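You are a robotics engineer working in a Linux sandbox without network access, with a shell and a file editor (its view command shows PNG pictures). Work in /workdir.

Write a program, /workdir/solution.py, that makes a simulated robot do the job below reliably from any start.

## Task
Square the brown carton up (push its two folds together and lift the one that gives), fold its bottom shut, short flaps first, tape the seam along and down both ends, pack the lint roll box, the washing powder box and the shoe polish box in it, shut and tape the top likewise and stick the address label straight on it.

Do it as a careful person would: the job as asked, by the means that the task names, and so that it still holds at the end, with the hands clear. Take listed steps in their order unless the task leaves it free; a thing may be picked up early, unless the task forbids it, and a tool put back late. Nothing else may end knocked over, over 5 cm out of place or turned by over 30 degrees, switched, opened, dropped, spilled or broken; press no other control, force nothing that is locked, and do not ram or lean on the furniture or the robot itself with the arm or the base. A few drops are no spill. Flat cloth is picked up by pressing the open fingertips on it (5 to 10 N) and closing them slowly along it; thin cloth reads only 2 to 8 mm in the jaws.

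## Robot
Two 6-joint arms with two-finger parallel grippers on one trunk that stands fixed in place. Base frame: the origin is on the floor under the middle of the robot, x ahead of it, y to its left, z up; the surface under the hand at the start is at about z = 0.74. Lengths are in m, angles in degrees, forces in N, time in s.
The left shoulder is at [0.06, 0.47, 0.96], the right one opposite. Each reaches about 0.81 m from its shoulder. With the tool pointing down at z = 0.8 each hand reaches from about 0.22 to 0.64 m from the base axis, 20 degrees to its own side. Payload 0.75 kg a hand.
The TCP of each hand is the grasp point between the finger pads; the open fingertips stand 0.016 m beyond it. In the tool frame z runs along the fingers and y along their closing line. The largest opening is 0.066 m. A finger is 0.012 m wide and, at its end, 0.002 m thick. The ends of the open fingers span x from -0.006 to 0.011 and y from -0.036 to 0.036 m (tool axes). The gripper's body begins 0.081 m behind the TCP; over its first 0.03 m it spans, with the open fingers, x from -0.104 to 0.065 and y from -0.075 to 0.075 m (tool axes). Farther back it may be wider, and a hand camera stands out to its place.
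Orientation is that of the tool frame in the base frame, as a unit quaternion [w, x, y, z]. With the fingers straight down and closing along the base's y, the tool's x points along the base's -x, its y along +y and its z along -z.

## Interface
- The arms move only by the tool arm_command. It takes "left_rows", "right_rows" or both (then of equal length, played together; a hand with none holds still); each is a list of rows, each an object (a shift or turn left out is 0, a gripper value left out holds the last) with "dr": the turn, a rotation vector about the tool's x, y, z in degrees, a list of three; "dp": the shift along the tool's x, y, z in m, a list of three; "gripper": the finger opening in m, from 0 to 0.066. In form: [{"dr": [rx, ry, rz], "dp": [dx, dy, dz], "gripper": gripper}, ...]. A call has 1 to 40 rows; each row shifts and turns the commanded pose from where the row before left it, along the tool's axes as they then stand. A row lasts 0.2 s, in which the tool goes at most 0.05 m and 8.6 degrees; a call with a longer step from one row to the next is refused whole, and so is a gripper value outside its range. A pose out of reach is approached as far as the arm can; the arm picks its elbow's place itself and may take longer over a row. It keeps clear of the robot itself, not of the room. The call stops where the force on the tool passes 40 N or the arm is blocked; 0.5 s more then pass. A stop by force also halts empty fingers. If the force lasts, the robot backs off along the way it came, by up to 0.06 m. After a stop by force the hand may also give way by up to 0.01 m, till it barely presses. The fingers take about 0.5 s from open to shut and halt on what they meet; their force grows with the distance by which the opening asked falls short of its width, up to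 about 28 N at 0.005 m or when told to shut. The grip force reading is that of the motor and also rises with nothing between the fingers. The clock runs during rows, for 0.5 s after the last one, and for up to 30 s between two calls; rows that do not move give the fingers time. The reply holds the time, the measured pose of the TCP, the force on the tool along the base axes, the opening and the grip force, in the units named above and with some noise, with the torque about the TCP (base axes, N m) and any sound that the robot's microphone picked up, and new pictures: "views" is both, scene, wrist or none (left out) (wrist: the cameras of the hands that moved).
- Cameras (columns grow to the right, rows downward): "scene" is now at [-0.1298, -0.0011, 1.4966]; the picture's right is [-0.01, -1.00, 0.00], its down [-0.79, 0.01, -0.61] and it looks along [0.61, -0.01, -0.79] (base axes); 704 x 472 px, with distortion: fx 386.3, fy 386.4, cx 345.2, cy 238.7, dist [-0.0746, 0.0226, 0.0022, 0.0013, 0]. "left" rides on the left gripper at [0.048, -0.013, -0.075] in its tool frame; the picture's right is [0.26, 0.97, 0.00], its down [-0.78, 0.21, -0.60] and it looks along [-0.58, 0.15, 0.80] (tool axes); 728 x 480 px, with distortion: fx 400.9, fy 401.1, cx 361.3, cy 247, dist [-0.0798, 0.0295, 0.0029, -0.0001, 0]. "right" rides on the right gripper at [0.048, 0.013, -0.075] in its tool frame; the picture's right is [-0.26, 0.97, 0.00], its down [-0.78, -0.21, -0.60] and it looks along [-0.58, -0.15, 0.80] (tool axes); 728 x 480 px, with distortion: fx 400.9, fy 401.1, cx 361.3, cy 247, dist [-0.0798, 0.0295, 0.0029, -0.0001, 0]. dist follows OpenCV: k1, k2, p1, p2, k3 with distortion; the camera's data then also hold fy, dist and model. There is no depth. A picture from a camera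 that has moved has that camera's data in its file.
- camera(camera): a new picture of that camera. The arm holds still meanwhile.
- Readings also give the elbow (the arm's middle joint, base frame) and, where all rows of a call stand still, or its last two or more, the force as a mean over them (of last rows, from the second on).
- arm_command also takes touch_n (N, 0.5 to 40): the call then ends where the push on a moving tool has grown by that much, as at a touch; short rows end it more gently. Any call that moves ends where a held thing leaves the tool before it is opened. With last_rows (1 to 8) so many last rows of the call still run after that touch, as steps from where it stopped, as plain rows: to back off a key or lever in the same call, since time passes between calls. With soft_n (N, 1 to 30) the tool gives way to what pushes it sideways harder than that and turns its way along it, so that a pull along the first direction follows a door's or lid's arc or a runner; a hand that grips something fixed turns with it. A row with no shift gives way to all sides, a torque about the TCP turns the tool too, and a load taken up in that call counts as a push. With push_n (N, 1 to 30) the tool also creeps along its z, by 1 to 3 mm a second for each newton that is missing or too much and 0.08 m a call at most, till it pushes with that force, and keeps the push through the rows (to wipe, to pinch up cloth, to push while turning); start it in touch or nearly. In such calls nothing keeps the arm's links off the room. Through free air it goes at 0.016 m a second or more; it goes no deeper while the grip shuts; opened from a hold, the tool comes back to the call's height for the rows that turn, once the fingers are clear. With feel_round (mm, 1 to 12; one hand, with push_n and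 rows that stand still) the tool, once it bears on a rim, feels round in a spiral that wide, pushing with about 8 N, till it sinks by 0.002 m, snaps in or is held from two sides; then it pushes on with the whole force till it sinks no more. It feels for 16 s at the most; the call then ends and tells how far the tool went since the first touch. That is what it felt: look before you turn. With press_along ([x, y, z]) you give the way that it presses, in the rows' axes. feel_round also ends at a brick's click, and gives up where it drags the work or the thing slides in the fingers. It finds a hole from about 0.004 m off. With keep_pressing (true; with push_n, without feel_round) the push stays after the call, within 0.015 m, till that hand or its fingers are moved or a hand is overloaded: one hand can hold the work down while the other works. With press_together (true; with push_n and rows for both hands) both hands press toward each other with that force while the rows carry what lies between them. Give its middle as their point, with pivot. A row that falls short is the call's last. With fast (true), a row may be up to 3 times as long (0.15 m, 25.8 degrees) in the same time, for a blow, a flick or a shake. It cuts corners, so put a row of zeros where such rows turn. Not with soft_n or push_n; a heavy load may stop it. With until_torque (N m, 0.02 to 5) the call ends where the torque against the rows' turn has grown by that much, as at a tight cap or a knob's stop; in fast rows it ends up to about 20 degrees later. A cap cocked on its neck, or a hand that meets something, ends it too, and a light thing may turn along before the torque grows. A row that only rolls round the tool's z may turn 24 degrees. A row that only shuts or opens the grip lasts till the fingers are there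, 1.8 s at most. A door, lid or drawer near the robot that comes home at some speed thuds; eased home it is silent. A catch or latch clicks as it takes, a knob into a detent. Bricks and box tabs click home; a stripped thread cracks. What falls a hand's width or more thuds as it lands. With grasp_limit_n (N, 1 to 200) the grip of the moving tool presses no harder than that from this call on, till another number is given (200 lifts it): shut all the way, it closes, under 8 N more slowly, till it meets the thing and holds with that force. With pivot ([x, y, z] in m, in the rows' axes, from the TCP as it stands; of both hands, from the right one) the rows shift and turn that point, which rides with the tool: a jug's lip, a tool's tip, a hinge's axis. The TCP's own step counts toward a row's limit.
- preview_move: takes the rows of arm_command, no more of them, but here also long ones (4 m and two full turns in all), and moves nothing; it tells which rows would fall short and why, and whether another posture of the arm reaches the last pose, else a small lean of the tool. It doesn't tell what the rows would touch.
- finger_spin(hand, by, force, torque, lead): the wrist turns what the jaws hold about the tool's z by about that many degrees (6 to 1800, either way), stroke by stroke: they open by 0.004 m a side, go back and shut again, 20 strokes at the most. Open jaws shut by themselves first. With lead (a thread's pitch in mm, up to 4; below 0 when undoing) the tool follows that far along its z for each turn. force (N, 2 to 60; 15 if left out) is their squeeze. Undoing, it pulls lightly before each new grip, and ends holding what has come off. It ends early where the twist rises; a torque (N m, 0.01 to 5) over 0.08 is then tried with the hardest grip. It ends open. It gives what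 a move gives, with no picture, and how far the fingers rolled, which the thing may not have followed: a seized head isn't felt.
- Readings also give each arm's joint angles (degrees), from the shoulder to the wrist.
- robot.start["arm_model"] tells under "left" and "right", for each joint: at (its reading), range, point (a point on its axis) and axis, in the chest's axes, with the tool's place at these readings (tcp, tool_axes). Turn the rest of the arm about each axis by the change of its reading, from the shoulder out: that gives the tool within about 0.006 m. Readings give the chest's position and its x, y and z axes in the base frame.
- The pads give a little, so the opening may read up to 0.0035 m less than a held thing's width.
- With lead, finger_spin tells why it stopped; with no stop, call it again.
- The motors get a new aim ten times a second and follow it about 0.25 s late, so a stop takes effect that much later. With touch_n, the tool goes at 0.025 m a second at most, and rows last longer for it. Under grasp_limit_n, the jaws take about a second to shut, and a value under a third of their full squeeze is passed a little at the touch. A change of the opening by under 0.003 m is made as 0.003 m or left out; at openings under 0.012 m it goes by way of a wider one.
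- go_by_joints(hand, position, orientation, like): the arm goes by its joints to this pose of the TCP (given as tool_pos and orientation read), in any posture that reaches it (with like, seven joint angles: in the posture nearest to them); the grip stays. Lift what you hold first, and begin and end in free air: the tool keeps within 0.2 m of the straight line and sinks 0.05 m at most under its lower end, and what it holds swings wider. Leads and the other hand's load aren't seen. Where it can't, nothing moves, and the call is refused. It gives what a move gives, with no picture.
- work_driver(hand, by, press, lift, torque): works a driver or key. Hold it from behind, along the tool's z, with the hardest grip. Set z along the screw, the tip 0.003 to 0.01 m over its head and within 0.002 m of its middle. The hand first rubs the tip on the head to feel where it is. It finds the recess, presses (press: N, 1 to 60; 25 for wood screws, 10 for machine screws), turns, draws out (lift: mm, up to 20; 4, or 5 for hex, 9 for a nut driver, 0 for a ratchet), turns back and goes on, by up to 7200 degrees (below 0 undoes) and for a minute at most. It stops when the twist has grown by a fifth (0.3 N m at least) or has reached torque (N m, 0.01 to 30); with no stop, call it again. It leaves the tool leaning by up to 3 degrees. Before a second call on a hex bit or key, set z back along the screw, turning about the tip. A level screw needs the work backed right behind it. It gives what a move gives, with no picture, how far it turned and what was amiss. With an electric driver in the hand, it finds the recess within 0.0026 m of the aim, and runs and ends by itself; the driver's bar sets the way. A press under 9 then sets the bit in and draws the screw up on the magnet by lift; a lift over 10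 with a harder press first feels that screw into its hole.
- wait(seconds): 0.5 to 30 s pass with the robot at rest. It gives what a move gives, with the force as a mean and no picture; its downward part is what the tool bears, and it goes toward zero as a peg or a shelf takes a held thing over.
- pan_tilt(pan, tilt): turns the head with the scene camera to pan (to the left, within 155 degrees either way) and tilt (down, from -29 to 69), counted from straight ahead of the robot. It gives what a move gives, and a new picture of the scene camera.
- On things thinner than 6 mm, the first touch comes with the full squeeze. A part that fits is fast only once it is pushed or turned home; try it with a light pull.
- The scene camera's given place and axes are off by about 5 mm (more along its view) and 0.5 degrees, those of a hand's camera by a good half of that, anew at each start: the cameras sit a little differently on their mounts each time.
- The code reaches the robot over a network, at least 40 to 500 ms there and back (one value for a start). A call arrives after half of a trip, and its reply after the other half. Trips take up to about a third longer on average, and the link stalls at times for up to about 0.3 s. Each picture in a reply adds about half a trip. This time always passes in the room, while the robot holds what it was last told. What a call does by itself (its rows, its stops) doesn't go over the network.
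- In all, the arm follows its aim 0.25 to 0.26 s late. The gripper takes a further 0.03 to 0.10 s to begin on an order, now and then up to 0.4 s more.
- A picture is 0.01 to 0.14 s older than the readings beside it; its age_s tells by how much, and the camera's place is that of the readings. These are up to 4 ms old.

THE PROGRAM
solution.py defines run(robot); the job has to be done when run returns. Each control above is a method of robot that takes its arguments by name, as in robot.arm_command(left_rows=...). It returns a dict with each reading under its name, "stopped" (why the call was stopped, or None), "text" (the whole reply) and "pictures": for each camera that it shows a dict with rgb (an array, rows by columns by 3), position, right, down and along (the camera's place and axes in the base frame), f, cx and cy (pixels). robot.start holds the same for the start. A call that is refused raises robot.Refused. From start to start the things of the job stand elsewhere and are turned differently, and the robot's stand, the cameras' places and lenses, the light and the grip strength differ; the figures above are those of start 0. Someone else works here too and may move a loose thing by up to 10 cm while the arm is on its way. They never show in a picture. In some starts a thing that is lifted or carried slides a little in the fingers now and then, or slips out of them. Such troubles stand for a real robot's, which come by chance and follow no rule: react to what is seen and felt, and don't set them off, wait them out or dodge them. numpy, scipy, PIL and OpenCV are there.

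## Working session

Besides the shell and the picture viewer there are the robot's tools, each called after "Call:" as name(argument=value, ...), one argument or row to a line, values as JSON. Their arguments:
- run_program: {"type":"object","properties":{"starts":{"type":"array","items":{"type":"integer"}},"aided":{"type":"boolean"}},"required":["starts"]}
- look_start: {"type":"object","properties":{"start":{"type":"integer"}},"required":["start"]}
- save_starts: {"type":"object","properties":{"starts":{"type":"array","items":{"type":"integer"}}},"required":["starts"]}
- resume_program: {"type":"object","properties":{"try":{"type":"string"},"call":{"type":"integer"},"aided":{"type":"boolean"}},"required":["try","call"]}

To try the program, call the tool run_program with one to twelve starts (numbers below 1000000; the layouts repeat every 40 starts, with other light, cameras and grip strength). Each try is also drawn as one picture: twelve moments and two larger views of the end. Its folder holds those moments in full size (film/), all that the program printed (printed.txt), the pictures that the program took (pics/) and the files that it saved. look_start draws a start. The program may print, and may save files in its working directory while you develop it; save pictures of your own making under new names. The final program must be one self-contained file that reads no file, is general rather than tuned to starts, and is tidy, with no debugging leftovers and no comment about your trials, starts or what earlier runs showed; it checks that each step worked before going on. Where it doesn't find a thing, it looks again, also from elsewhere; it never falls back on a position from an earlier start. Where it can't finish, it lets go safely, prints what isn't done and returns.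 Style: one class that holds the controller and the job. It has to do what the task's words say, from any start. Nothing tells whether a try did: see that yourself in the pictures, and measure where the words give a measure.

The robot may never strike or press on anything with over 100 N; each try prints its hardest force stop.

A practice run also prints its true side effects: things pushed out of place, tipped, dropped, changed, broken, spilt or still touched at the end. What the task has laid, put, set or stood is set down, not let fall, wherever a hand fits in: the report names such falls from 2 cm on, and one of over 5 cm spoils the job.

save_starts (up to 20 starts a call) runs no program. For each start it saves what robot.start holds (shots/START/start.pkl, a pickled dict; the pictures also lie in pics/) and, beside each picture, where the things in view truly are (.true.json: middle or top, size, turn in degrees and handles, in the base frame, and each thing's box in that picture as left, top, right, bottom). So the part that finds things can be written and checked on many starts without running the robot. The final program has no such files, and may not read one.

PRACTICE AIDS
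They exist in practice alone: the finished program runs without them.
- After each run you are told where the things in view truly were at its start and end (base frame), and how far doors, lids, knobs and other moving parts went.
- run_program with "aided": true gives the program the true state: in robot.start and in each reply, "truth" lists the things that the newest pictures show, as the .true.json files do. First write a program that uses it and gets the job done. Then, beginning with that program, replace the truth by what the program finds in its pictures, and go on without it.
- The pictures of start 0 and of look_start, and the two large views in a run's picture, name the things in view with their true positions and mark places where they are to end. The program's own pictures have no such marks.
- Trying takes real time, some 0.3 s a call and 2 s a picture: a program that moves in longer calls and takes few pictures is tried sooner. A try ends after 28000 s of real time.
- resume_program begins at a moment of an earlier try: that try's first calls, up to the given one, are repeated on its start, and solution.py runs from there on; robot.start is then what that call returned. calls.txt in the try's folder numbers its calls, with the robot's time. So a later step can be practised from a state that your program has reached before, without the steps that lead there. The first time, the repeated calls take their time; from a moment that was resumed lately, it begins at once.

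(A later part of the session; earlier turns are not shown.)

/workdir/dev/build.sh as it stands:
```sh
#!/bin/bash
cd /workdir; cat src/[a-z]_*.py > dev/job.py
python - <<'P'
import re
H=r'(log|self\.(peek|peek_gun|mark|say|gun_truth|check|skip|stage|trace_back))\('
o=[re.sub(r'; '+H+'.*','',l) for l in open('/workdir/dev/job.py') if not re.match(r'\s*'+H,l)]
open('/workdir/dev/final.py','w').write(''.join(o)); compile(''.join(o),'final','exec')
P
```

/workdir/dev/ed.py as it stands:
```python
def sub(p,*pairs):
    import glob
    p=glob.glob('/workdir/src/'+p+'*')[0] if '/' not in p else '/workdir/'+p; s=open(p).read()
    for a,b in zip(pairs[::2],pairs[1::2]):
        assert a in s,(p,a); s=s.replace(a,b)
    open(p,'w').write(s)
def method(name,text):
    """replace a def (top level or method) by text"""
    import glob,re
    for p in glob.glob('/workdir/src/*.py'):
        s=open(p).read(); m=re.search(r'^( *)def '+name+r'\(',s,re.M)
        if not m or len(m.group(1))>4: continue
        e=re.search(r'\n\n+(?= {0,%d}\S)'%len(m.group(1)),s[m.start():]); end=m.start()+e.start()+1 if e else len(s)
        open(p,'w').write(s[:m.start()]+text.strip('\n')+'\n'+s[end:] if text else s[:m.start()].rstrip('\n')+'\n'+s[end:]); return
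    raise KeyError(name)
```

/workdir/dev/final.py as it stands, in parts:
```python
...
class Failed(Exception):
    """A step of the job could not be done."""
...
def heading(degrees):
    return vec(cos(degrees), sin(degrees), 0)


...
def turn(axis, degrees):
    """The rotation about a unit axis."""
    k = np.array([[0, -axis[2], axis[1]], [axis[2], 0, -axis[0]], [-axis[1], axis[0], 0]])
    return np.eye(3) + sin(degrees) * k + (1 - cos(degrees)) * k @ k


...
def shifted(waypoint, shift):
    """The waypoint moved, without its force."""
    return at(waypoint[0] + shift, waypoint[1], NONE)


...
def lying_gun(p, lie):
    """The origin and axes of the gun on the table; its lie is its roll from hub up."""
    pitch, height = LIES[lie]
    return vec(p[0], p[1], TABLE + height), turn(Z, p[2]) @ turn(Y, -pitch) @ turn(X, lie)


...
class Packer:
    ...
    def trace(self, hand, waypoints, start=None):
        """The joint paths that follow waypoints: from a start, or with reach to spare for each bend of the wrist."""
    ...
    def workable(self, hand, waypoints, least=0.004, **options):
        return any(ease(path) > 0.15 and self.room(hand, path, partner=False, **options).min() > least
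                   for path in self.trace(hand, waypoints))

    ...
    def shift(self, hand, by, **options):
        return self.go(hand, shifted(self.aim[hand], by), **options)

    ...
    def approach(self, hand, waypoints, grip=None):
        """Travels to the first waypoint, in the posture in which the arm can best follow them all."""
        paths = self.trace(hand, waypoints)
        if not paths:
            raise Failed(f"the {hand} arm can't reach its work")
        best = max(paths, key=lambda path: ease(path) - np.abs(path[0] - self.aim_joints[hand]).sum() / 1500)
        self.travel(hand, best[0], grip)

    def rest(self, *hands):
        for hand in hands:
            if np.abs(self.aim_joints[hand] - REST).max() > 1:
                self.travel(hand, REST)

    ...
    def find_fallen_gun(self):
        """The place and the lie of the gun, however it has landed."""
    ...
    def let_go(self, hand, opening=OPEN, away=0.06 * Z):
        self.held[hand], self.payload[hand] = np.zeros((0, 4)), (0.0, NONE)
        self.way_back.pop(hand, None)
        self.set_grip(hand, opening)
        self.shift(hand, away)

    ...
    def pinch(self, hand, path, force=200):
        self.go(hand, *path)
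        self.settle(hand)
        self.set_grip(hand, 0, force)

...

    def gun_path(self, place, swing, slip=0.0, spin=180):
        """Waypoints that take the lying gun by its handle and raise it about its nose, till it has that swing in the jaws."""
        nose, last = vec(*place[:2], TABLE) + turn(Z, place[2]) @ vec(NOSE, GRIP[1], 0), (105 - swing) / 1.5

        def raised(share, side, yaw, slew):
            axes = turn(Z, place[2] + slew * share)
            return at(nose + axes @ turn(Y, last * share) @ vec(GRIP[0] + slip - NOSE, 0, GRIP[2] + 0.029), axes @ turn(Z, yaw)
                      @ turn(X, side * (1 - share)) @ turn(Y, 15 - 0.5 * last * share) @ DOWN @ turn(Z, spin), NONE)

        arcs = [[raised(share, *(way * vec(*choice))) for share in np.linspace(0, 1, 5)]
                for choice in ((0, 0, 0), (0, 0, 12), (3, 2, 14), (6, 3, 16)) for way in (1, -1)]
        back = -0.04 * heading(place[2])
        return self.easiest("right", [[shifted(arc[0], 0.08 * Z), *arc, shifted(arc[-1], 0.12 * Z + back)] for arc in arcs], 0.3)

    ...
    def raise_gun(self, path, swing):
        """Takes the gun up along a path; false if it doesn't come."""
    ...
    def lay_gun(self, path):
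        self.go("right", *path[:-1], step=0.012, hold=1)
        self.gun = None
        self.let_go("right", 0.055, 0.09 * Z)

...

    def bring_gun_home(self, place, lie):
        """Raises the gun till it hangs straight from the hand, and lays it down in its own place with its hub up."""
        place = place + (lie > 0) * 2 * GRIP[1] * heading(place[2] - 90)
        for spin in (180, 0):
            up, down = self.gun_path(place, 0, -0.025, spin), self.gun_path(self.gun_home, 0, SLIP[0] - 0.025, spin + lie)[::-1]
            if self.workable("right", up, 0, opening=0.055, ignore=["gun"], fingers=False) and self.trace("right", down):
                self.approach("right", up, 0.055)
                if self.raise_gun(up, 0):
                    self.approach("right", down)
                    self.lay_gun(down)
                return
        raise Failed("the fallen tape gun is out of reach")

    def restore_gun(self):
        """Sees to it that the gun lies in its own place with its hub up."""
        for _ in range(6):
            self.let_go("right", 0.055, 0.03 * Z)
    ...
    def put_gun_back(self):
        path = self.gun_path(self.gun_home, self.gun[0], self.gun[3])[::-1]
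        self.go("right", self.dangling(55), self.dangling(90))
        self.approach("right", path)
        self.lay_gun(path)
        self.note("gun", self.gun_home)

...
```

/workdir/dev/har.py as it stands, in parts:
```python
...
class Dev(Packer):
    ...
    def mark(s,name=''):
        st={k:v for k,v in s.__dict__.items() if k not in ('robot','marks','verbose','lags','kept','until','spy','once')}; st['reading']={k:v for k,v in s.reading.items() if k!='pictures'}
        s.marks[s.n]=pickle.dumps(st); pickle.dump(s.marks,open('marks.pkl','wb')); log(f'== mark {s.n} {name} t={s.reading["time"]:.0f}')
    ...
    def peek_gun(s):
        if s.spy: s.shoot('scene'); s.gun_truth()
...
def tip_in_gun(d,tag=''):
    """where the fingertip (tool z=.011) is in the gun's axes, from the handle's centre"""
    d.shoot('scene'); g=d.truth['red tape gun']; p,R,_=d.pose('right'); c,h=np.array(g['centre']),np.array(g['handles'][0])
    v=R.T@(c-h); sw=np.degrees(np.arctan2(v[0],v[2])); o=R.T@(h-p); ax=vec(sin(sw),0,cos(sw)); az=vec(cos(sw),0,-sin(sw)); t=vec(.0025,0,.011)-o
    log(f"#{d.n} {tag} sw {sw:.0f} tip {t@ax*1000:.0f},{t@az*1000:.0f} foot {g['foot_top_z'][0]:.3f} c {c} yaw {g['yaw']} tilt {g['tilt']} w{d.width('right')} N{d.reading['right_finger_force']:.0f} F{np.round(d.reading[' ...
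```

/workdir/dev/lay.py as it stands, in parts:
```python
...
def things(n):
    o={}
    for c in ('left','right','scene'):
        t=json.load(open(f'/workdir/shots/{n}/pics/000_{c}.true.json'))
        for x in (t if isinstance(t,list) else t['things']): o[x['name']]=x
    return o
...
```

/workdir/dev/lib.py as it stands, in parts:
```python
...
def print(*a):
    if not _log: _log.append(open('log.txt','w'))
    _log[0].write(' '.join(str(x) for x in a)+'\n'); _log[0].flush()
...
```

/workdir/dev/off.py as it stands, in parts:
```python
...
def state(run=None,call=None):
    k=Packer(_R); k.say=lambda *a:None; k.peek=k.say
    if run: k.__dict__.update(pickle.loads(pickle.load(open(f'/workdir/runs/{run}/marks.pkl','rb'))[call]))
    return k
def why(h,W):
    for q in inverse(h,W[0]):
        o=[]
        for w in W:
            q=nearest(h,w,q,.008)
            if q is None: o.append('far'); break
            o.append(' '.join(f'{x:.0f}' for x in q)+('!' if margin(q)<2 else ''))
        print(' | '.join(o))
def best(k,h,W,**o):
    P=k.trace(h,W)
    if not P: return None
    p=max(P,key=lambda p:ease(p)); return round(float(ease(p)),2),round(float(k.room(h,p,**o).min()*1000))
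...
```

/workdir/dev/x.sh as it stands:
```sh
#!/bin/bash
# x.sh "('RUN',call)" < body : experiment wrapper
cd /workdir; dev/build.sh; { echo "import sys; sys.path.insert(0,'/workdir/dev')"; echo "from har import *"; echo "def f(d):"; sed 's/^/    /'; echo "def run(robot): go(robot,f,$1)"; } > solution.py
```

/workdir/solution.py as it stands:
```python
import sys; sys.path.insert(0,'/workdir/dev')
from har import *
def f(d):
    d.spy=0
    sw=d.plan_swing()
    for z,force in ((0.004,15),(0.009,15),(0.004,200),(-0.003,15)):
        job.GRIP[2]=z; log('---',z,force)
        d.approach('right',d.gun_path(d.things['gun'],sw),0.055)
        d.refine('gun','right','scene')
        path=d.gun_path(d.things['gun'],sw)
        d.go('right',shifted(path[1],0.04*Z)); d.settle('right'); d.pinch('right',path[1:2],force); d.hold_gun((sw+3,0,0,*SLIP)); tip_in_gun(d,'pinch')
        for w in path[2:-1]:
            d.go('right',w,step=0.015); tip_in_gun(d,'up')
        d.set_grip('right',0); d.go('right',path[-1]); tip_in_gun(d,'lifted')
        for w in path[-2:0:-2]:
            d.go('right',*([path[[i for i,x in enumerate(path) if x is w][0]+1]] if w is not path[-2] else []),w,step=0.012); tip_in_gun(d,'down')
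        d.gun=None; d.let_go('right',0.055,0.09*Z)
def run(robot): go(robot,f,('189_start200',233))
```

```bash
cd /workdir; cut -c1-170 runs/190_start200/log.txt
```

```text
least swing 31
--- 0.004 15
refine gun [ 0.446 -0.403  4.668] [-0.003 -0.001  0.253] 0.44150812970868986
pinch 0.0235
#247 pinch sw 107 tip 28,-6 foot 0.740 c [ 0.444 -0.405  0.769] yaw 7.0 tilt 0 w0.0235 N13 F[-2.  0.  3.] e[-0.  0.  1.]
#249 up sw 86 tip 28,-5 foot 0.730 c [ 0.461 -0.4    0.797] yaw -3.0 tilt 14 w0.022 N12 F[ 5.  1. -7.] e[-2.  1.  1.]
#251 up sw 67 tip 26,-6 foot 0.731 c [ 0.482 -0.393  0.826] yaw -8.0 tilt 25 w0.022 N13 F[ 2. -0. -7.] e[-1.  1.  1.]
#253 up sw 48 tip 25,-7 foot 0.732 c [ 0.511 -0.388  0.851] yaw -12.0 tilt 38 w0.022 N13 F[ 1. -0. -7.] e[-2.  2. -1.]
#255 up sw 28 tip 24,-8 foot 0.735 c [ 0.542 -0.385  0.873] yaw -14.0 tilt 51 w0.022 N13 F[-6. -3. -3.] e[-3.  1. -5.]
#258 lifted sw 28 tip 24,-9 foot 0.846 c [ 0.501 -0.388  0.986] yaw -14.0 tilt 52 w0.0217 N21 F[ 2. -1. -7.] e[-2.  2.  2.]
#260 down sw 29 tip 25,-7 foot 0.734 c [ 0.542 -0.383  0.872] yaw -15.0 tilt 51 w0.0217 N21 F[-1.  2.  3.] e[-3. -1. -4.]
#262 down sw 66 tip 26,-5 foot 0.732 c [ 0.484 -0.39   0.827] yaw -7.0 tilt 26 w0.022 N21 F[1. 2. 1.] e[-4. -1. -2.]
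#264 down sw 105 tip 27,-3 foot 0.739 c [ 0.449 -0.41   0.77 ] yaw 2.0 tilt 1 w0.0223 N22 F[-7. -2.  9.] e[-2. -0. -4.]
--- 0.009 15
refine gun [ 0.452 -0.411  1.566] [ 0.006 -0.008 -3.101] 0.45388988835431193
pinch 0.0238
#274 pinch sw 107 tip 27,-3 foot 0.740 c [ 0.449 -0.413  0.769] yaw 3.0 tilt 0 w0.0238 N13 F[2. 1. 4.] e[ 2. -0.  2.]
#276 up sw 86 tip 26,-1 foot 0.730 c [ 0.466 -0.409  0.797] yaw -6.0 tilt 14 w0.022 N11 F[ 5.  1. -6.] e[1. 0. 2.]
#278 up sw 68 tip 25,-1 foot 0.731 c [ 0.49  -0.403  0.826] yaw -11.0 tilt 25 w0.022 N11 F[ 1.  0. -6.] e[-1.  1.  0.]
#280 up sw 49 tip 24,-3 foot 0.732 c [ 0.517 -0.399  0.85 ] yaw -15.0 tilt 37 w0.022 N11 F[ 1.  0. -6.] e[0. 1. 0.]
#282 up sw 30 tip 22,-3 foot 0.732 c [ 0.548 -0.397  0.869] yaw -19.0 tilt 50 w0.022 N12 F[-5. -1. -3.] e[ 1. -1. -2.]
#285 lifted sw 25 tip 23,-5 foot 0.840 c [ 0.506 -0.399  0.983] yaw -17.0 tilt 55 w0.0217 N21 F[ 1. -0. -8.] e[-1.  1.  2.]
#287 down sw 28 tip 23,-3 foot 0.733 c [ 0.55  -0.398  0.872] yaw -18.0 tilt 51 w0.022 N21 F[-1.  0.  3.] e[-3.  0. -5.]
#289 down sw 67 tip 24,1 foot 0.731 c [ 0.491 -0.4    0.826] yaw -10.0 tilt 25 w0.022 N21 F[-0.  1.  1.] e[-2. -2. -2.]
#291 down sw 105 tip 25,2 foot 0.739 c [ 0.457 -0.419  0.77 ] yaw -2.0 tilt 2 w0.0223 N21 F[-0.  0.  8.] e[-2. -0. -4.]
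--- 0.004 200
refine gun [ 0.459 -0.42  -2.29 ] [ 0.007 -0.009 -3.857] 0.45563531383433276
pinch 0.0226
#301 pinch sw 106 tip 27,-6 foot 0.740 c [ 0.456 -0.422  0.769] yaw -1.0 tilt 0 w0.0226 N21 F[ 2. -1.  7.] e[1. 0. 1.]
#303 up sw 87 tip 26,-6 foot 0.734 c [ 0.473 -0.419  0.799] yaw -8.0 tilt 13 w0.022 N21 F[ 5.  0. -6.] e[1. 1. 1.]
#305 up sw 68 tip 25,-7 foot 0.734 c [ 0.497 -0.414  0.826] yaw -12.0 tilt 25 w0.022 N21 F[ 1.  0. -7.] e[-0.  1.  2.]
#307 up sw 50 tip 23,-8 foot 0.734 c [ 0.524 -0.413  0.851] yaw -16.0 tilt 37 w0.022 N21 F[ 1. -0. -7.] e[0. 1. 1.]
#309 up sw 30 tip 23,-10 foot 0.735 c [ 0.555 -0.414  0.871] yaw -18.0 tilt 50 w0.022 N22 F[-6. -1. -3.] e[ 1.  0. -2.]
#312 lifted sw 29 tip 23,-10 foot 0.846 c [ 0.516 -0.414  0.985] yaw -19.0 tilt 51 w0.0217 N21 F[ 2. -1. -8.] e[-1.  1.  3.]
#314 down sw 29 tip 23,-9 foot 0.734 c [ 0.556 -0.415  0.871] yaw -19.0 tilt 50 w0.0217 N21 F[0. 1. 1.] e[-1.  1. -3.]
#316 down sw 67 tip 24,-5 foot 0.734 c [ 0.499 -0.412  0.828] yaw -12.0 tilt 25 w0.022 N21 F[1. 0. 1.] e[-3. -0. -2.]
#318 down sw 105 tip 27,-4 foot 0.739 c [ 0.461 -0.424  0.77 ] yaw -4.0 tilt 2 w0.022 N21 F[-7. -1.  7.] e[-1. -0. -3.]
--- -0.003 15
refine gun [ 0.463 -0.426 -4.417] [ 0.004 -0.006 -2.126] 0.45676657304525864
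pinch 0.0226
#328 pinch sw 106 tip 27,-15 foot 0.740 c [ 0.461 -0.427  0.769] yaw -3.0 tilt 0 w0.0226 N13 F[0. 0. 2.] e[ 2. -0.  3.]
#330 up sw 85 tip 26,-14 foot 0.730 c [ 0.48  -0.424  0.798] yaw -10.0 tilt 14 w0.022 N11 F[ 6.  1. -5.] e[-1.  0.  1.]
#332 up sw 66 tip 26,-15 foot 0.731 c [ 0.501 -0.421  0.827] yaw -14.0 tilt 26 w0.022 N11 F[ 1. -0. -7.] e[-1.  1.  1.]
#334 up sw 47 tip 26,-18 foot 0.730 c [ 0.528 -0.42   0.852] yaw -18.0 tilt 39 w0.0223 N12 F[ 1.  0. -6.] e[-0.  1.  1.]
#336 up sw 36 tip 27,-18 foot 0.753 c [ 0.563 -0.423  0.883] yaw -20.0 tilt 44 w0.0223 N12 F[-4. -2. -6.] e[-0. -0. -4.]
#339 lifted sw 35 tip 27,-19 foot 0.865 c [ 0.524 -0.422  0.996] yaw -20.0 tilt 44 w0.022 N20 F[ 2.  0. -7.] e[-1.  1.  2.]
#341 down sw 36 tip 28,-17 foot 0.749 c [ 0.562 -0.423  0.879] yaw -21.0 tilt 44 w0.022 N21 F[ 0.  0. -2.] e[ 0. -0. -1.]
#343 down sw 65 tip 27,-15 foot 0.733 c [ 0.502 -0.42   0.83 ] yaw -14.0 tilt 27 w0.022 N20 F[ 1. -0.  0.] e[-2.  0. -3.]
#345 down sw 104 tip 28,-13 foot 0.738 c [ 0.465 -0.43   0.77 ] yaw -7.0 tilt 2 w0.022 N20 F[-6. -1.  2.] e[-2. -1. -2.]
```

```bash
cd /workdir && python - <<'E'
import sys; sys.path.insert(0,'dev')
from ed import *
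sub('i_','def gun_path(self, place, swing, slip=0.0, spin=180):','def gun_path(self, place, swing, slip=NONE, spin=180):',
'''            return at(nose + axes @ turn(Y, last * share) @ vec(GRIP[0] + slip - NOSE, 0, GRIP[2] + 0.029), axes @ turn(Z, yaw)
''','''            return at(nose + axes @ turn(Y, last * share) @ (vec(GRIP[0] - NOSE, 0, GRIP[2] + 0.029) + slip), axes @ turn(Z, yaw)
''','self.gun_path(self.gun_home, self.gun[0], self.gun[3])','self.gun_path(self.gun_home, self.gun[0], self.gun[3] * X)')
method('bring_gun_home','''
    def bring_gun_home(self, place, lie):
        """Lays the gun in its own place with its hub up. To be turned over, it hangs straight from the fingertips."""
        swing, slip = (0, vec(-0.025, 0, 0.012)) if lie else (32, NONE)
        place = place + (lie > 0) * 2 * GRIP[1] * heading(place[2] - 90)
        for spin in (180, 0):
            up = self.gun_path(place, swing, slip, spin)
            down = self.gun_path(self.gun_home, swing, slip + SLIP[0] / 2 * X, spin + lie)[::-1]
            if self.workable("right", up, 0, opening=0.055, ignore=["gun"], fingers=False) and self.trace("right", down):
                self.approach("right", up, 0.055)
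                if self.raise_gun(up, swing):
                    self.approach("right", down); self.peek_gun()
                    self.lay_gun(down)
                return
        raise Failed("the fallen tape gun is out of reach")
''')
E
dev/x.sh "('189_start200',233)" <<'E'
Dev.peek_gun=lambda s: tip_in_gun(s)
home=d.gun_home.copy()
d.gun_home=home+vec(0.04,0,-15)
d.restore_gun()
log('--- flip')
p=d.things['gun']
d.bring_gun_home(p-2*GRIP[1]*heading(p[2]-90),180)
log('--- back')
d.gun_home=home
d.restore_gun()
d.mark('restored')
E
```

```text
(no output)
```

Call:
resume_program(
  try="189_start200",
  call=233,
  aided=true,
)

```text
start 200: the program ran to its end; ended at 633 s after 80 calls; force stops 0; side effects: post carton back bottom is still touched; post carton front bottom is still touched; picture: runs/191_start200/film.png
truly, at the start (base frame, m): brown carton middle [0.405, 0.005, 0.742], turned -90.0 degrees; lint roll box middle [0.595, 0.079, 0.763], turned 138.0 degrees; brown carton inside top [0.36, 0.005, 0.818], turned -90.0 degrees; washing powder box middle [0.629, -0.098, 0.76], turned 10.0 degrees; shoe polish box middle [0.6, -0.205, 0.758], turned -177.0 degrees; address label middle [0.55, 0.22, 0.815], turned -90.0 degrees; brown carton back wall middle [0.405, -0.145, 0.751], turned to 178.0 degrees (shut 90.0, open 0.0); brown carton back bottom flap middle [0.316, -0.145, 0.751], turned to 0.0 degrees (shut 90.0, open 0.0); brown carton back top flap middle [0.494, -0.145, 0.751], turned to 0.0 degrees (shut 90.0, open 0.0); brown carton left wall middle [0.405, 0.04, 0.748], turned to 2.0 degrees (shut 90.0, open 0.0); brown carton left bottom flap middle [0.32, 0.04, 0.748], turned to 0.0 degrees (shut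 90.0, open 0.0); label feeder middle [0.576, 0.22, 0.777], turned -90.0 degrees; brown carton left top flap middle [0.49, 0.04, 0.748], turned to 0.0 degrees (shut 90.0, open 0.0); red tape gun middle [0.444, -0.403, 0.769], turned 5.0 degrees; brown carton front bottom flap middle [0.316, 0.005, 0.742], turned to 0.0 degrees (shut 90.0, open 0.0); brown carton front top flap middle [0.494, 0.005, 0.742], turned to 0.0 degrees (shut 90.0, open 0.0)
truly, at the end (base frame, m): brown carton middle [0.344, -0.205, 0.866], turned -42.0 degrees; lint roll box middle [0.595, 0.079, 0.763], turned 138.0 degrees; brown carton inside top [0.395, -0.149, 0.911], turned -42.0 degrees; washing powder box middle [0.629, -0.098, 0.76], turned 10.0 degrees; shoe polish box middle [0.6, -0.205, 0.758], turned -177.0 degrees; address label middle [0.55, 0.22, 0.815], turned -90.0 degrees; brown carton left bottom flap middle [0.342, -0.101, 0.913], turned to 90.0 degrees (shut 90.0, open 0.0); brown carton left wall middle [0.315, -0.074, 0.866], turned to 88.3 degrees (shut 90.0, open 0.0); brown carton front bottom flap middle [0.369, -0.177, 0.917], turned to 90.3 degrees (shut 90.0, open 0.0); brown carton back bottom flap middle [0.425, -0.123, 0.917], turned to 90.3 degrees (shut 90.0, open 0.0); brown carton back wall middle [0.45, -0.095, 0.866], turned to 91.7 degrees (shut 90.0, open 0.0); brown carton left top flap middle [0.315, -0.074, 0.782], turned to 0.0 degrees (shut 90.0, open 0.0); brown carton front top flap middle [0.344, -0.205, 0.778], turned to 1.5 degrees (shut 90.0, open 0.0); red tape gun middle [0.436, -0.407, 0.769], turned 5.0 degrees; label feeder middle [0.576, 0.22, 0.777], turned -90.0 degrees
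truly, parts that move: brown carton back wall turns from 90 (shut) to 0 (open) degrees: 178 at the start, 91.7 to 178 on the way, 91.7 at the end; brown carton back bottom flap turns from 90 (shut) to 0 (open) degrees: 0 at the start, 0 to 90.3 on the way, 90.3 at the end; brown carton back top flap turns from 90 (shut) to 0 (open) degrees: 0 at the start, 0 to 0 on the way, 0 at the end; brown carton left wall turns from 90 (shut) to 0 (open) degrees: 2 at the start, 2 to 88.3 on the way, 88.3 at the end; brown carton left bottom flap turns from 90 (shut) to 0 (open) degrees: 0 at the start, 0 to 90 on the way, 90 at the end; brown carton left top flap turns from 90 (shut) to 0 (open) degrees: 0 at the start, 0 to 0 on the way, 0 at the end; brown carton front bottom flap turns from 90 (shut) to 0 (open) degrees: 0 at the start, 0 to 90.3 on the way, 90.3 at the end; brown carton front top flap turns from 90 (shut) to 0 (open) degrees: 0 at the start, 0 to 1.5 on the way, 1.5 at the end
```

```bash
cd /workdir; cut -c1-170 runs/191_start200/log.txt
```

```text
fallen ((array([ 0.448, -0.402,  4.609]), 0), np.float64(0.43298783584071254)) ((array([ 0.447, -0.402,  4.519]), 0), np.float64(0.43276936030584223)) ((array([ 0.449, -0
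#241 T KB=90 KT=2 carton:[0.344, -0.205, 0.866] y-42 t90 fB=90 gun:[0.444, -0.403, 0.769] y5 t0 lB=90 lw=88 rB=98
pinch 0.0229
#247  sw 107 tip 29,-14 foot 0.740 c [ 0.444 -0.405  0.769] yaw 6.0 tilt 0 w0.0229 N12 F[-1. -0.  1.] e[2. 0. 2.]
#250  sw 34 tip 27,-16 foot 0.746 c [ 0.542 -0.385  0.876] yaw -15.0 tilt 46 w0.0217 N21 F[-3. -0. -6.] e[-0.  1. -1.]
== mark 251 raised t=510
#254  sw 34 tip 26,-17 foot 0.866 c [ 0.533 -0.414  0.998] yaw -11.0 tilt 46 w0.0217 N21 F[-5. -0. -7.] e[-1.  1.  1.]
#256 T KB=90 KT=2 carton:[0.344, -0.205, 0.866] y-42 t90 fB=90 gun:[0.483, -0.402, 0.77] y-11 t1 lB=90 lw=88 rB=98
fallen ((array([  0.486,  -0.404, -10.483]), 0), np.float64(0.4242841759362474)) ((array([  0.487,  -0.404, -10.347]), 0), np.float64(0.4228619389506699)) ((array([  0.48
#264 T KB=90 KT=2 carton:[0.344, -0.205, 0.866] y-42 t90 fB=90 gun:[0.482, -0.403, 0.769] y-10 t0 lB=90 lw=88 rB=98
--- flip
pinch 0.022
#271  sw 105 tip 7,-2 foot 0.740 c [ 0.481 -0.403  0.769] yaw -10.0 tilt 0 w0.022 N13 F[-3. -0. -1.] e[-1. -1.  2.]
#274  sw -3 tip 3,-7 foot 0.736 c [ 0.631 -0.433  0.891] yaw -10.0 tilt 71 w0.0217 N21 F[-2.  1. -4.] e[-3.  1. -3.]
== mark 275 raised t=557
#278  sw -1 tip 2,-0 foot 0.859 c [ 0.577 -0.457  1.014] yaw -9.0 tilt 111 w0.0217 N21 F[ 4.  0. -2.] e[-2.  2. -3.]
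#281 T KB=90 KT=2 carton:[0.344, -0.205, 0.866] y-42 t90 fB=90 gun:[0.467, -0.434, 0.769] y-10 t179 lB=90 lw=88 rB=98
--- back
fallen ((array([  0.467,  -0.433, -11.218]), 180), np.float64(0.3413991097185975)) ((array([  0.467,  -0.434, -11.541]), 180), np.float64(0.34046188231312746)) ((array([ 
#289 T KB=90 KT=2 carton:[0.344, -0.205, 0.866] y-42 t90 fB=90 gun:[0.466, -0.432, 0.767] y-10 t176 lB=90 lw=88 rB=98
pinch 0.022
#295  sw 109 tip 2,6 foot 0.727 c [ 0.466 -0.432  0.767] yaw -11.0 tilt 176 w0.022 N13 F[3. 0. 2.] e[ 2. -1.  1.]
#298  sw 5 tip -3,1 foot 0.734 c [ 0.616 -0.461  0.886] yaw -10.0 tilt 115 w0.0217 N21 F[-4. -0. -3.] e[-2. -1. -2.]
== mark 299 raised t=606
#302  sw 1 tip -3,7 foot 0.849 c [ 0.549 -0.398  1.004] yaw 5.0 tilt 72 w0.0217 N21 F[ 8.  2. -1.] e[-1. -1.  3.]
#305 T KB=90 KT=2 carton:[0.344, -0.205, 0.866] y-42 t90 fB=90 gun:[0.437, -0.406, 0.771] y4 t1 lB=90 lw=88 rB=98
fallen ((array([ 0.44 , -0.405,  4.395]), 0), np.float64(0.42458682175006995)) ((array([ 0.44 , -0.406,  4.407]), 0), np.float64(0.42301876247563325)) ((array([ 0.443, -0
#313 T KB=90 KT=2 carton:[0.344, -0.205, 0.866] y-42 t90 fB=90 gun:[0.436, -0.407, 0.769] y5 t0 lB=90 lw=88 rB=98
== mark 313 restored t=632
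```

```bash
cd /workdir && dev/x.sh "('189_start200',233)" <<'E'
d.spy=0
for sp in (90,270):
    log('--- spin',sp)
    p=d.things['gun']; slip=vec(-0.025,0,0.012)
    up=d.gun_path(p,0,slip); d.approach('right',up,0.055); d.raise_gun(up,0)
    nose=vec(0.62,-0.385,TABLE+0.02)
    W=[at(nose+lift*Z,turn(Y,-(90-a))@DOWN@turn(Z,sp),vec(0,0,0.245)) for a,lift in ((80,0.08),(70,0.02),(45,0.03*(sp==90)),(22,0.035*(sp==90)))]
    W=[shifted(w,0.012*Z) for w in W]
    d.approach('right',W); d.go('right',*W[1:],step=0.012,hold=1); tip_in_gun(d)
    d.gun=None; d.let_go('right',0.066,-0.1*X+0.04*Z); tip_in_gun(d); d.shift('right',0.15*Z); d.mark('edge')
    Dev.peek_gun=lambda s: tip_in_gun(s)
    d.restore_gun()
E
```

```text
(no output)
```

Call:
resume_program(
  try="189_start200",
  call=233,
  aided=true,
)

```text
start 200: the program ran to its end; ended at 506 s after 16 calls; force stops 0; side effects: post carton back bottom is still touched; post carton front bottom is still touched; post gun is still touched; picture: runs/192_start200/film.png
truly, at the start (base frame, m): brown carton middle [0.405, 0.005, 0.742], turned -90.0 degrees; lint roll box middle [0.595, 0.079, 0.763], turned 138.0 degrees; brown carton inside top [0.36, 0.005, 0.818], turned -90.0 degrees; washing powder box middle [0.629, -0.098, 0.76], turned 10.0 degrees; shoe polish box middle [0.6, -0.205, 0.758], turned -177.0 degrees; address label middle [0.55, 0.22, 0.815], turned -90.0 degrees; brown carton back wall middle [0.405, -0.145, 0.751], turned to 178.0 degrees (shut 90.0, open 0.0); brown carton back bottom flap middle [0.316, -0.145, 0.751], turned to 0.0 degrees (shut 90.0, open 0.0); brown carton back top flap middle [0.494, -0.145, 0.751], turned to 0.0 degrees (shut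 90.0, open 0.0); brown carton left wall middle [0.405, 0.04, 0.748], turned to 2.0 degrees (shut 90.0, open 0.0); brown carton left bottom flap middle [0.32, 0.04, 0.748], turned to 0.0 degrees (shut 90.0, open 0.0); label feeder middle [0.576, 0.22, 0.777], turned -90.0 degrees; brown carton left top flap middle [0.49, 0.04, 0.748], turned to 0.0 degrees (shut 90.0, open 0.0); red tape gun middle [0.444, -0.403, 0.769], turned 5.0 degrees; brown carton front bottom flap middle [0.316, 0.005, 0.742], turned to 0.0 degrees (shut 90.0, open 0.0); brown carton front top flap middle [0.494, 0.005, 0.742], turned to 0.0 degrees (shut 90.0, open 0.0)
truly, at the end (base frame, m): brown carton middle [0.344, -0.205, 0.866], turned -42.0 degrees; lint roll box middle [0.595, 0.079, 0.763], turned 138.0 degrees; brown carton inside top [0.395, -0.149, 0.911], turned -42.0 degrees; washing powder box middle [0.629, -0.098, 0.76], turned 10.0 degrees; shoe polish box middle [0.6, -0.205, 0.758], turned -177.0 degrees; address label middle [0.55, 0.22, 0.815], turned -90.0 degrees; brown carton left bottom flap middle [0.342, -0.101, 0.913], turned to 90.0 degrees (shut 90.0, open 0.0); brown carton left wall middle [0.315, -0.074, 0.866], turned to 88.3 degrees (shut 90.0, open 0.0); brown carton front bottom flap middle [0.369, -0.177, 0.917], turned to 90.3 degrees (shut 90.0, open 0.0); brown carton back bottom flap middle [0.425, -0.123, 0.917], turned to 90.3 degrees (shut 90.0, open 0.0); red tape gun middle [0.552, -0.397, 1.006], turned -15.0 degrees; brown carton back wall middle [0.45, -0.095, 0.866], turned to 91.7 degrees (shut 90.0, open 0.0); brown carton right bottom flap middle [0.452, -0.199, 0.908], turned to 97.5 degrees (shut 90.0, open 0.0); brown carton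 left top flap middle [0.315, -0.074, 0.782], turned to 0.0 degrees (shut 90.0, open 0.0); brown carton front top flap middle [0.344, -0.204, 0.778], turned to 1.5 degrees (shut 90.0, open 0.0); brown carton right wall middle [0.48, -0.225, 0.866], turned to 88.3 degrees (shut 90.0, open 0.0)
truly, parts that move: brown carton back wall turns from 90 (shut) to 0 (open) degrees: 178 at the start, 91.7 to 178 on the way, 91.7 at the end; brown carton back bottom flap turns from 90 (shut) to 0 (open) degrees: 0 at the start, 0 to 90.3 on the way, 90.3 at the end; brown carton back top flap turns from 90 (shut) to 0 (open) degrees: 0 at the start, 0 to 0 on the way, 0 at the end; brown carton left wall turns from 90 (shut) to 0 (open) degrees: 2 at the start, 2 to 88.3 on the way, 88.3 at the end; brown carton left bottom flap turns from 90 (shut) to 0 (open) degrees: 0 at the start, 0 to 90 on the way, 90 at the end; brown carton left top flap turns from 90 (shut) to 0 (open) degrees: 0 at the start, 0 to 0 on the way, 0 at the end; brown carton front bottom flap turns from 90 (shut) to 0 (open) degrees: 0 at the start, 0 to 90.3 on the way, 90.3 at the end; brown carton front top flap turns from 90 (shut) to 0 (open) degrees: 0 at the start, 0 to 1.5 on the way, 1.5 at the end
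```

```bash
cd /workdir; cut -c1-170 runs/192_start200/log.txt
```

```text
--- spin 90
pinch 0.0235
== mark 249 raised t=506
         ~^^^
  File "solution.py", line 12, in f
    d.approach('right',W); d.go('right',*W[1:],step=0.012,hold=1); tip_in_gun(d)
    ~~~~~~~~~~^^^^^^^^^^^
  File "/workdir/dev/job.py", line 985, in approach
    raise Failed(f"the {hand} arm can't reach its work")
job.Failed: the right arm can't reach its work
```

```bash
cd /workdir && cat > dev/f1.py <<'E'
from off import *
k=state('189_start200',233)
for x in (0.62,0.66,0.7):
  for sp in (90,270):
    for last in (22,30):
      nose=vec(x,-0.385,TABLE+0.032)
      W=[at(nose+lift*Z,turn(Y,-(90-a))@DOWN@turn(Z,sp),vec(0,0,0.245)) for a,lift in ((70,0.06),(65,0.02),(45,0.03*(sp==90)),(last,0.035*(sp==90)))]
      print(x,sp,last,best(k,'right',W)); why('right',W)
E
cd dev; python f1.py | head -40
```

```text
0.62 90 22 None
12 11 77 -4 72 102 | 13 5 96 -7 55 106 | 19 -12 131 -39 22 141 | 30 2 159 36 -51 78
12 11 77 176 -72 -78! | 13 5 96 173 -55 -74! | 19 -12 131 141 -22 -39 | 30 2 159 216 51 -102!
0.62 90 30 None
12 11 77 -4 72 102 | 13 5 96 -7 55 106 | 19 -12 131 -39 22 141 | 26 -10 151 -128 29 235!
12 11 77 176 -72 -78! | 13 5 96 173 -55 -74! | 19 -12 131 141 -22 -39 | 26 -10 151 52 -29 55
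0.62 270 22 None
12 11 77 -4 72 -78 | 13 5 96 -7 55 -74 | 19 -8 134 -53 17 -25 | 30 14 158 32 -61 -95
12 11 77 176 -72 102! | 13 5 96 173 -55 106! | 19 -8 134 127 -17 155 | 30 14 158 212 61 85!
0.62 270 30 (0.64, 67)
12 11 77 -4 72 -78 | 13 5 96 -7 55 -74 | 19 -8 134 -53 17 -25 | 26 -1 153 -140 36 70
12 11 77 176 -72 102! | 13 5 96 173 -55 106! | 19 -8 134 127 -17 155 | 26 -1 153 40 -36 250!
0.66 90 22 None
11 20 65 -4 76 101 | 12 13 86 -6 57 104 | 17 -5 124 -35 21 135 | 24 6 151 31 -48 78
11 20 65 176 -76 -79! | 12 13 86 174 -57 -76! | 17 -5 124 145 -21 -45 | 24 6 151 211 48 -102!
0.66 90 30 None
11 20 65 -4 76 101 | 12 13 86 -6 57 104 | 17 -5 124 -35 21 135 | 22 -4 144 46 -26 58
11 20 65 176 -76 -79! | 12 13 86 174 -57 -76! | 17 -5 124 145 -21 -45 | 22 -4 144 226 26 -122!
0.66 270 22 None
11 20 65 -4 76 -79 | 12 13 86 -6 57 -76 | 17 -1 127 -47 16 -32 | 24 16 151 27 -56 -96
11 20 65 176 -76 101! | 12 13 86 174 -57 104! | 17 -1 127 133 -16 148 | 24 16 151 207 56 84!
0.66 270 30 (0.55, 50)
11 20 65 -4 76 -79 | 12 13 86 -6 57 -76 | 17 -1 127 -47 16 -32 | 22 4 146 36 -33 -110
11 20 65 176 -76 101! | 12 13 86 174 -57 104! | 17 -1 127 133 -16 148 | 22 4 146 216 33 70!
0.7 90 22 None
10 30 48 -3 82 100 | 11 20 74 -5 61 102 | 15 2 116 -30 21 129 | 20 10 144 28 -44 77
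10 30 48 177 -82 -80! | 11 20 74 175 -61 -78! | 15 2 116 150 -21 -51 | 20 10 144 208 44 -103!
0.7 90 30 None
10 30 48 -3 82 100 | 11 20 74 -5 61 102 | 15 2 116 -30 21 129 | 18 2 137 43 -24 59
10 30 48 177 -82 -80! | 11 20 74 175 -61 -78! | 15 2 116 150 -21 -51 | 18 2 137 223 24 -121!
0.7 270 22 None
10 30 48 -3 82 -80 | 11 20 74 -5 61 -78 | 15 5 118 -40 16 -41 | 20 18 144 25 -51 -98
10 30 48 177 -82 100! | 11 20 74 175 -61 102! | 15 5 118 140 -16 139 | 20 18 144 205 51 82!
0.7 270 30 (0.48, 27)
10 30 48 -3 82 -80 | 11 20 74 -5 61 -78 | 15 5 118 -40 16 -41 | 18 9 138 33 -30 -110
10 30 48 177 -82 100! | 11 20 74 175 -61 102! | 15 5 118 140 -16 139 | 18 9 138 213 30 70!
```

```bash
cd /workdir && dev/x.sh "('189_start200',233)" <<'E'
Dev.peek_gun=lambda s: tip_in_gun(s)
for lie in (0,180):
    log('--- from',lie)
    place=d.things['gun']
    if lie:
        d.bring_gun_home(place-2*GRIP[1]*heading(place[2]-90),180); d.rest('right'); place,lie=d.find_fallen_gun()
    origin,axes=lying_gun(place,lie); along,handle=heading(place[2]),origin+axes@(GRIP+0.015*X)
    edge=vec(*place[:2],TABLE)+0.05*heading(place[2]-90)
    arc=[at(edge+tip@(handle-edge)+a*0.0007*Y,tip@turn(Z,place[2])@DOWN,NONE) for a in (0,20,40,60,78) for tip in [turn(along,a)]]
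    d.approach('right',[shifted(arc[0],0.1*Z),*arc],0.055); d.pinch('right',arc[:1]); d.go('right',*arc[1:],step=0.008,hold=1); tip_in_gun(d)
    d.let_go('right',0.066,-0.05*Y+0.015*Z); tip_in_gun(d); d.shift('right',0.1*Z); d.mark('edge')
    d.restore_gun()
E
```

```text
(no output)
```

Call:
resume_program(
  try="189_start200",
  call=233,
  aided=true,
)

```text
start 200: the program ran to its end; ended at 527 s after 29 calls; force stops 1, the hardest at 46 N; side effects: post carton back bottom is still touched; post carton front bottom is still touched; picture: runs/193_start200/film.png
truly, at the start (base frame, m): brown carton middle [0.405, 0.005, 0.742], turned -90.0 degrees; lint roll box middle [0.595, 0.079, 0.763], turned 138.0 degrees; brown carton inside top [0.36, 0.005, 0.818], turned -90.0 degrees; washing powder box middle [0.629, -0.098, 0.76], turned 10.0 degrees; shoe polish box middle [0.6, -0.205, 0.758], turned -177.0 degrees; address label middle [0.55, 0.22, 0.815], turned -90.0 degrees; brown carton back wall middle [0.405, -0.145, 0.751], turned to 178.0 degrees (shut 90.0, open 0.0); brown carton back bottom flap middle [0.316, -0.145, 0.751], turned to 0.0 degrees (shut 90.0, open 0.0); brown carton back top flap middle [0.494, -0.145, 0.751], turned to 0.0 degrees (shut 90.0, open 0.0); brown carton left wall middle [0.405, 0.04, 0.748], turned to 2.0 degrees (shut 90.0, open 0.0); brown carton left bottom flap middle [0.32, 0.04, 0.748], turned to 0.0 degrees (shut 90.0, open 0.0); label feeder middle [0.576, 0.22, 0.777], turned -90.0 degrees; brown carton left top flap middle [0.49, 0.04, 0.748], turned to 0.0 degrees (shut 90.0, open 0.0); red tape gun middle [0.444, -0.403, 0.769], turned 5.0 degrees; brown carton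 front bottom flap middle [0.316, 0.005, 0.742], turned to 0.0 degrees (shut 90.0, open 0.0); brown carton front top flap middle [0.494, 0.005, 0.742], turned to 0.0 degrees (shut 90.0, open 0.0)
truly, at the end (base frame, m): brown carton middle [0.344, -0.205, 0.866], turned -42.0 degrees; lint roll box middle [0.595, 0.079, 0.763], turned 138.0 degrees; brown carton inside top [0.395, -0.149, 0.911], turned -42.0 degrees; washing powder box middle [0.629, -0.098, 0.76], turned 10.0 degrees; address label middle [0.55, 0.22, 0.815], turned -90.0 degrees; brown carton left bottom flap middle [0.342, -0.101, 0.913], turned to 89.6 degrees (shut 90.0, open 0.0); brown carton front bottom flap middle [0.369, -0.177, 0.918], turned to 88.2 degrees (shut 90.0, open 0.0); brown carton back bottom flap middle [0.425, -0.123, 0.919], turned to 87.3 degrees (shut 90.0, open 0.0); brown carton left wall middle [0.315, -0.074, 0.866], turned to 88.3 degrees (shut 90.0, open 0.0); red tape gun middle [0.441, -0.405, 0.769], turned -6.0 degrees; brown carton back wall middle [0.45, -0.095, 0.866], turned to 91.7 degrees (shut 90.0, open 0.0); brown carton left top flap middle [0.315, -0.074, 0.782], turned to 0.0 degrees (shut 90.0, open 0.0); brown carton front top flap middle [0.344, -0.204, 0.778], turned to 1.5 degrees (shut 90.0, open 0.0); brown carton right top flap middle [0.479, -0.226, 0.782], turned to 0.0 degrees (shut 90.0, open 0.0); label feeder middle [0.576, 0.22, 0.777], turned -90.0 degrees
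truly, parts that move: brown carton back wall turns from 90 (shut) to 0 (open) degrees: 178 at the start, 91.7 to 178 on the way, 91.7 at the end; brown carton back bottom flap turns from 90 (shut) to 0 (open) degrees: 0 at the start, 0 to 90.3 on the way, 87.3 at the end; brown carton back top flap turns from 90 (shut) to 0 (open) degrees: 0 at the start, 0 to 0 on the way, 0 at the end; brown carton left wall turns from 90 (shut) to 0 (open) degrees: 2 at the start, 2 to 88.3 on the way, 88.3 at the end; brown carton left bottom flap turns from 90 (shut) to 0 (open) degrees: 0 at the start, 0 to 90 on the way, 89.6 at the end; brown carton left top flap turns from 90 (shut) to 0 (open) degrees: 0 at the start, 0 to 0 on the way, 0 at the end; brown carton front bottom flap turns from 90 (shut) to 0 (open) degrees: 0 at the start, 0 to 90.3 on the way, 88.2 at the end; brown carton front top flap turns from 90 (shut) to 0 (open) degrees: 0 at the start, 0 to 1.5 on the way, 1.5 at the end
```

```bash
cd /workdir; cut -c1-230 runs/193_start200/log.txt
```

```text
--- from 0
pinch 0.0217
#242 r [ 0.406 -0.414  0.793] e[ -6   8 -18] F[3 0 4] w0.022 q[-23  47 107  60  87 -65] stopped in row 16 (right hand): the force on the tool passed its limit at 46 N (the readings are from after the stop); the commanded pose is n
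#243  sw -95 tip 43,17 foot 0.739 c [ 0.457 -0.432  0.811] yaw -2.0 tilt 74 w0.0217 N22 F[ 3. -0.  4.] e[0. 0. 0.]
#246  sw -85 tip 44,17 foot 0.738 c [ 0.457 -0.479  0.806] yaw 10.0 tilt 82 w0.0661 N0 F[-0.  0. -6.] e[-1.  0. -2.]
== mark 247 edge t=500
fallen ((array([ 0.437, -0.405, -2.679]), 0), np.float64(0.4226868912176182)) ((array([ 0.437, -0.404, -2.562]), 0), np.float64(0.41797920836605007)) ((array([ 0.432, -0.401,  9.73 ]), -90), np.float64(0.22754325785047927))
#253 T KB=89 KT=2 carton:[0.344, -0.205, 0.866] y-42 t90 fB=89 gun:[0.433, -0.405, 0.769] y-3 t0 lB=90 lw=88 rB=98
--- from 180
pinch 0.0223
#261  sw 105 tip 7,0 foot 0.740 c [ 0.433 -0.405  0.769] yaw -2.0 tilt 0 w0.0223 N13 F[-2. -0.  1.] e[-1. -1. -1.]
GUN DROPPED []
== mark 262 DROPPED t=527
    reply = self.call("arm_command", **{hand + "_rows": rows[hand][first:first + 40] for hand in rows}, **options)
  File "/workdir/dev/har.py", line 25, in call
    try: r=super().call(control,**a)
           ~~~~~~~~~~~~^^^^^^^^^^^^^
  File "/workdir/dev/job.py", line 746, in call
    raise GunDropped("the tape gun has slipped from the hand")
job.GunDropped: the tape gun has slipped from the hand
```

```bash
cd /workdir && grep -n "slip" src/*.py | head -40 && wc -l src/*.py
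```

```text
src/c_things.py:65:    """The label in the fingertips: p is its slip along and across, its turn and its droop."""
src/c_things.py:108:    """The gun's origin and axes in the tool's: p is its swing, lean and twist in the jaws and its slip along x and z."""
src/d_ctrl.py:34:            raise GunDropped("the tape gun has slipped from the hand")
src/h_flaps.py:98:        raise Failed("the carton slips from the fingers")
src/i_tape.py:4:    def gun_path(self, place, swing, slip=NONE, spin=180):
src/i_tape.py:10:            return at(nose + axes @ turn(Y, last * share) @ (vec(GRIP[0] - NOSE, 0, GRIP[2] + 0.029) + slip), axes @ turn(Z, yaw)
src/i_tape.py:99:        swing, slip = (0, vec(-0.025, 0, 0.012)) if lie else (32, NONE)
src/i_tape.py:102:            up = self.gun_path(place, swing, slip, spin)
src/i_tape.py:103:            down = self.gun_path(self.gun_home, swing, slip + SLIP[0] / 2 * X, spin + lie)[::-1]
src/k_label.py:19:    def laying(self, hold, slip=NONE):
src/k_label.py:22:        middle = middle - turn(Z, yaw) @ vec(0.04 + slip[0], slip[1], 0) + 0.04 * heading(yaw - slip[2])
src/k_label.py:23:        return [self.at_label(middle, yaw - slip[2], hold, *stage) for stage in (
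src/k_label.py:58:    def label_slip(self, hold):
src/k_label.py:62:        views, slip = [self.look()], (0, 0, 0, 16)
src/k_label.py:64:            slip, quality = fit(views, hanging_label(tip, yaw), slip, spread, "white")
src/k_label.py:65:        log("label slip", slip, quality); self.say("address label")
src/k_label.py:68:        return slip[:3]
src/k_label.py:91:        path = self.laying(hold, self.label_slip(hold))
   381 src/a_head.py
   194 src/b_see.py
   137 src/c_things.py
   299 src/d_ctrl.py
   122 src/e_look.py
   181 src/f_boxes.py
   222 src/g_square.py
   207 src/h_flaps.py
   298 src/i_tape.py
   242 src/j_pack.py
   111 src/k_label.py
    65 src/l_job.py
  2459 total
```

```bash
cd /workdir && ls runs | tail -20 && cat dev/build.sh && cat dev/sum.sh
```

```text
183_start71
184_start103
184_start108
184_start111
184_start73
184_start99
185_start99
186_start73
187_start200
187_start207
187_start213
187_start220
187_start224
187_start236
188_start200
189_start200
190_start200
191_start200
192_start200
193_start200
#!/bin/bash
cd /workdir; cat src/[a-z]_*.py > dev/job.py
python - <<'P'
import re
H=r'(log|self\.(peek|peek_gun|mark|say|gun_truth|check|skip|stage|trace_back))\('
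o=[re.sub(r'; '+H+'.*','',l) for l in open('/workdir/dev/job.py') if not re.match(r'\s*'+H,l)]
open('/workdir/dev/final.py','w').write(''.join(o)); compile(''.join(o),'final','exec')
P
#!/bin/bash
# one-line outcome per start of the latest (or given) run
cd /workdir; N=${1:-$(ls runs | sed 's/_.*//' | sort -n | tail -1)}; for r in runs/${N}_*; do echo "--- ${r#runs/} $(grep STAGE $r/log.txt | awk '{printf "%s ",$3}')"; grep -A1 -E '^Stopped|Error' $r/log.txt | sed 's/Not done.*//' | cut -c1-200; grep -E '^tape|thud|stop by|blocked|FAILED' $r/log.txt | sed -E 's/ [lr] \[.*\]//' | cut -c1-120; done
```

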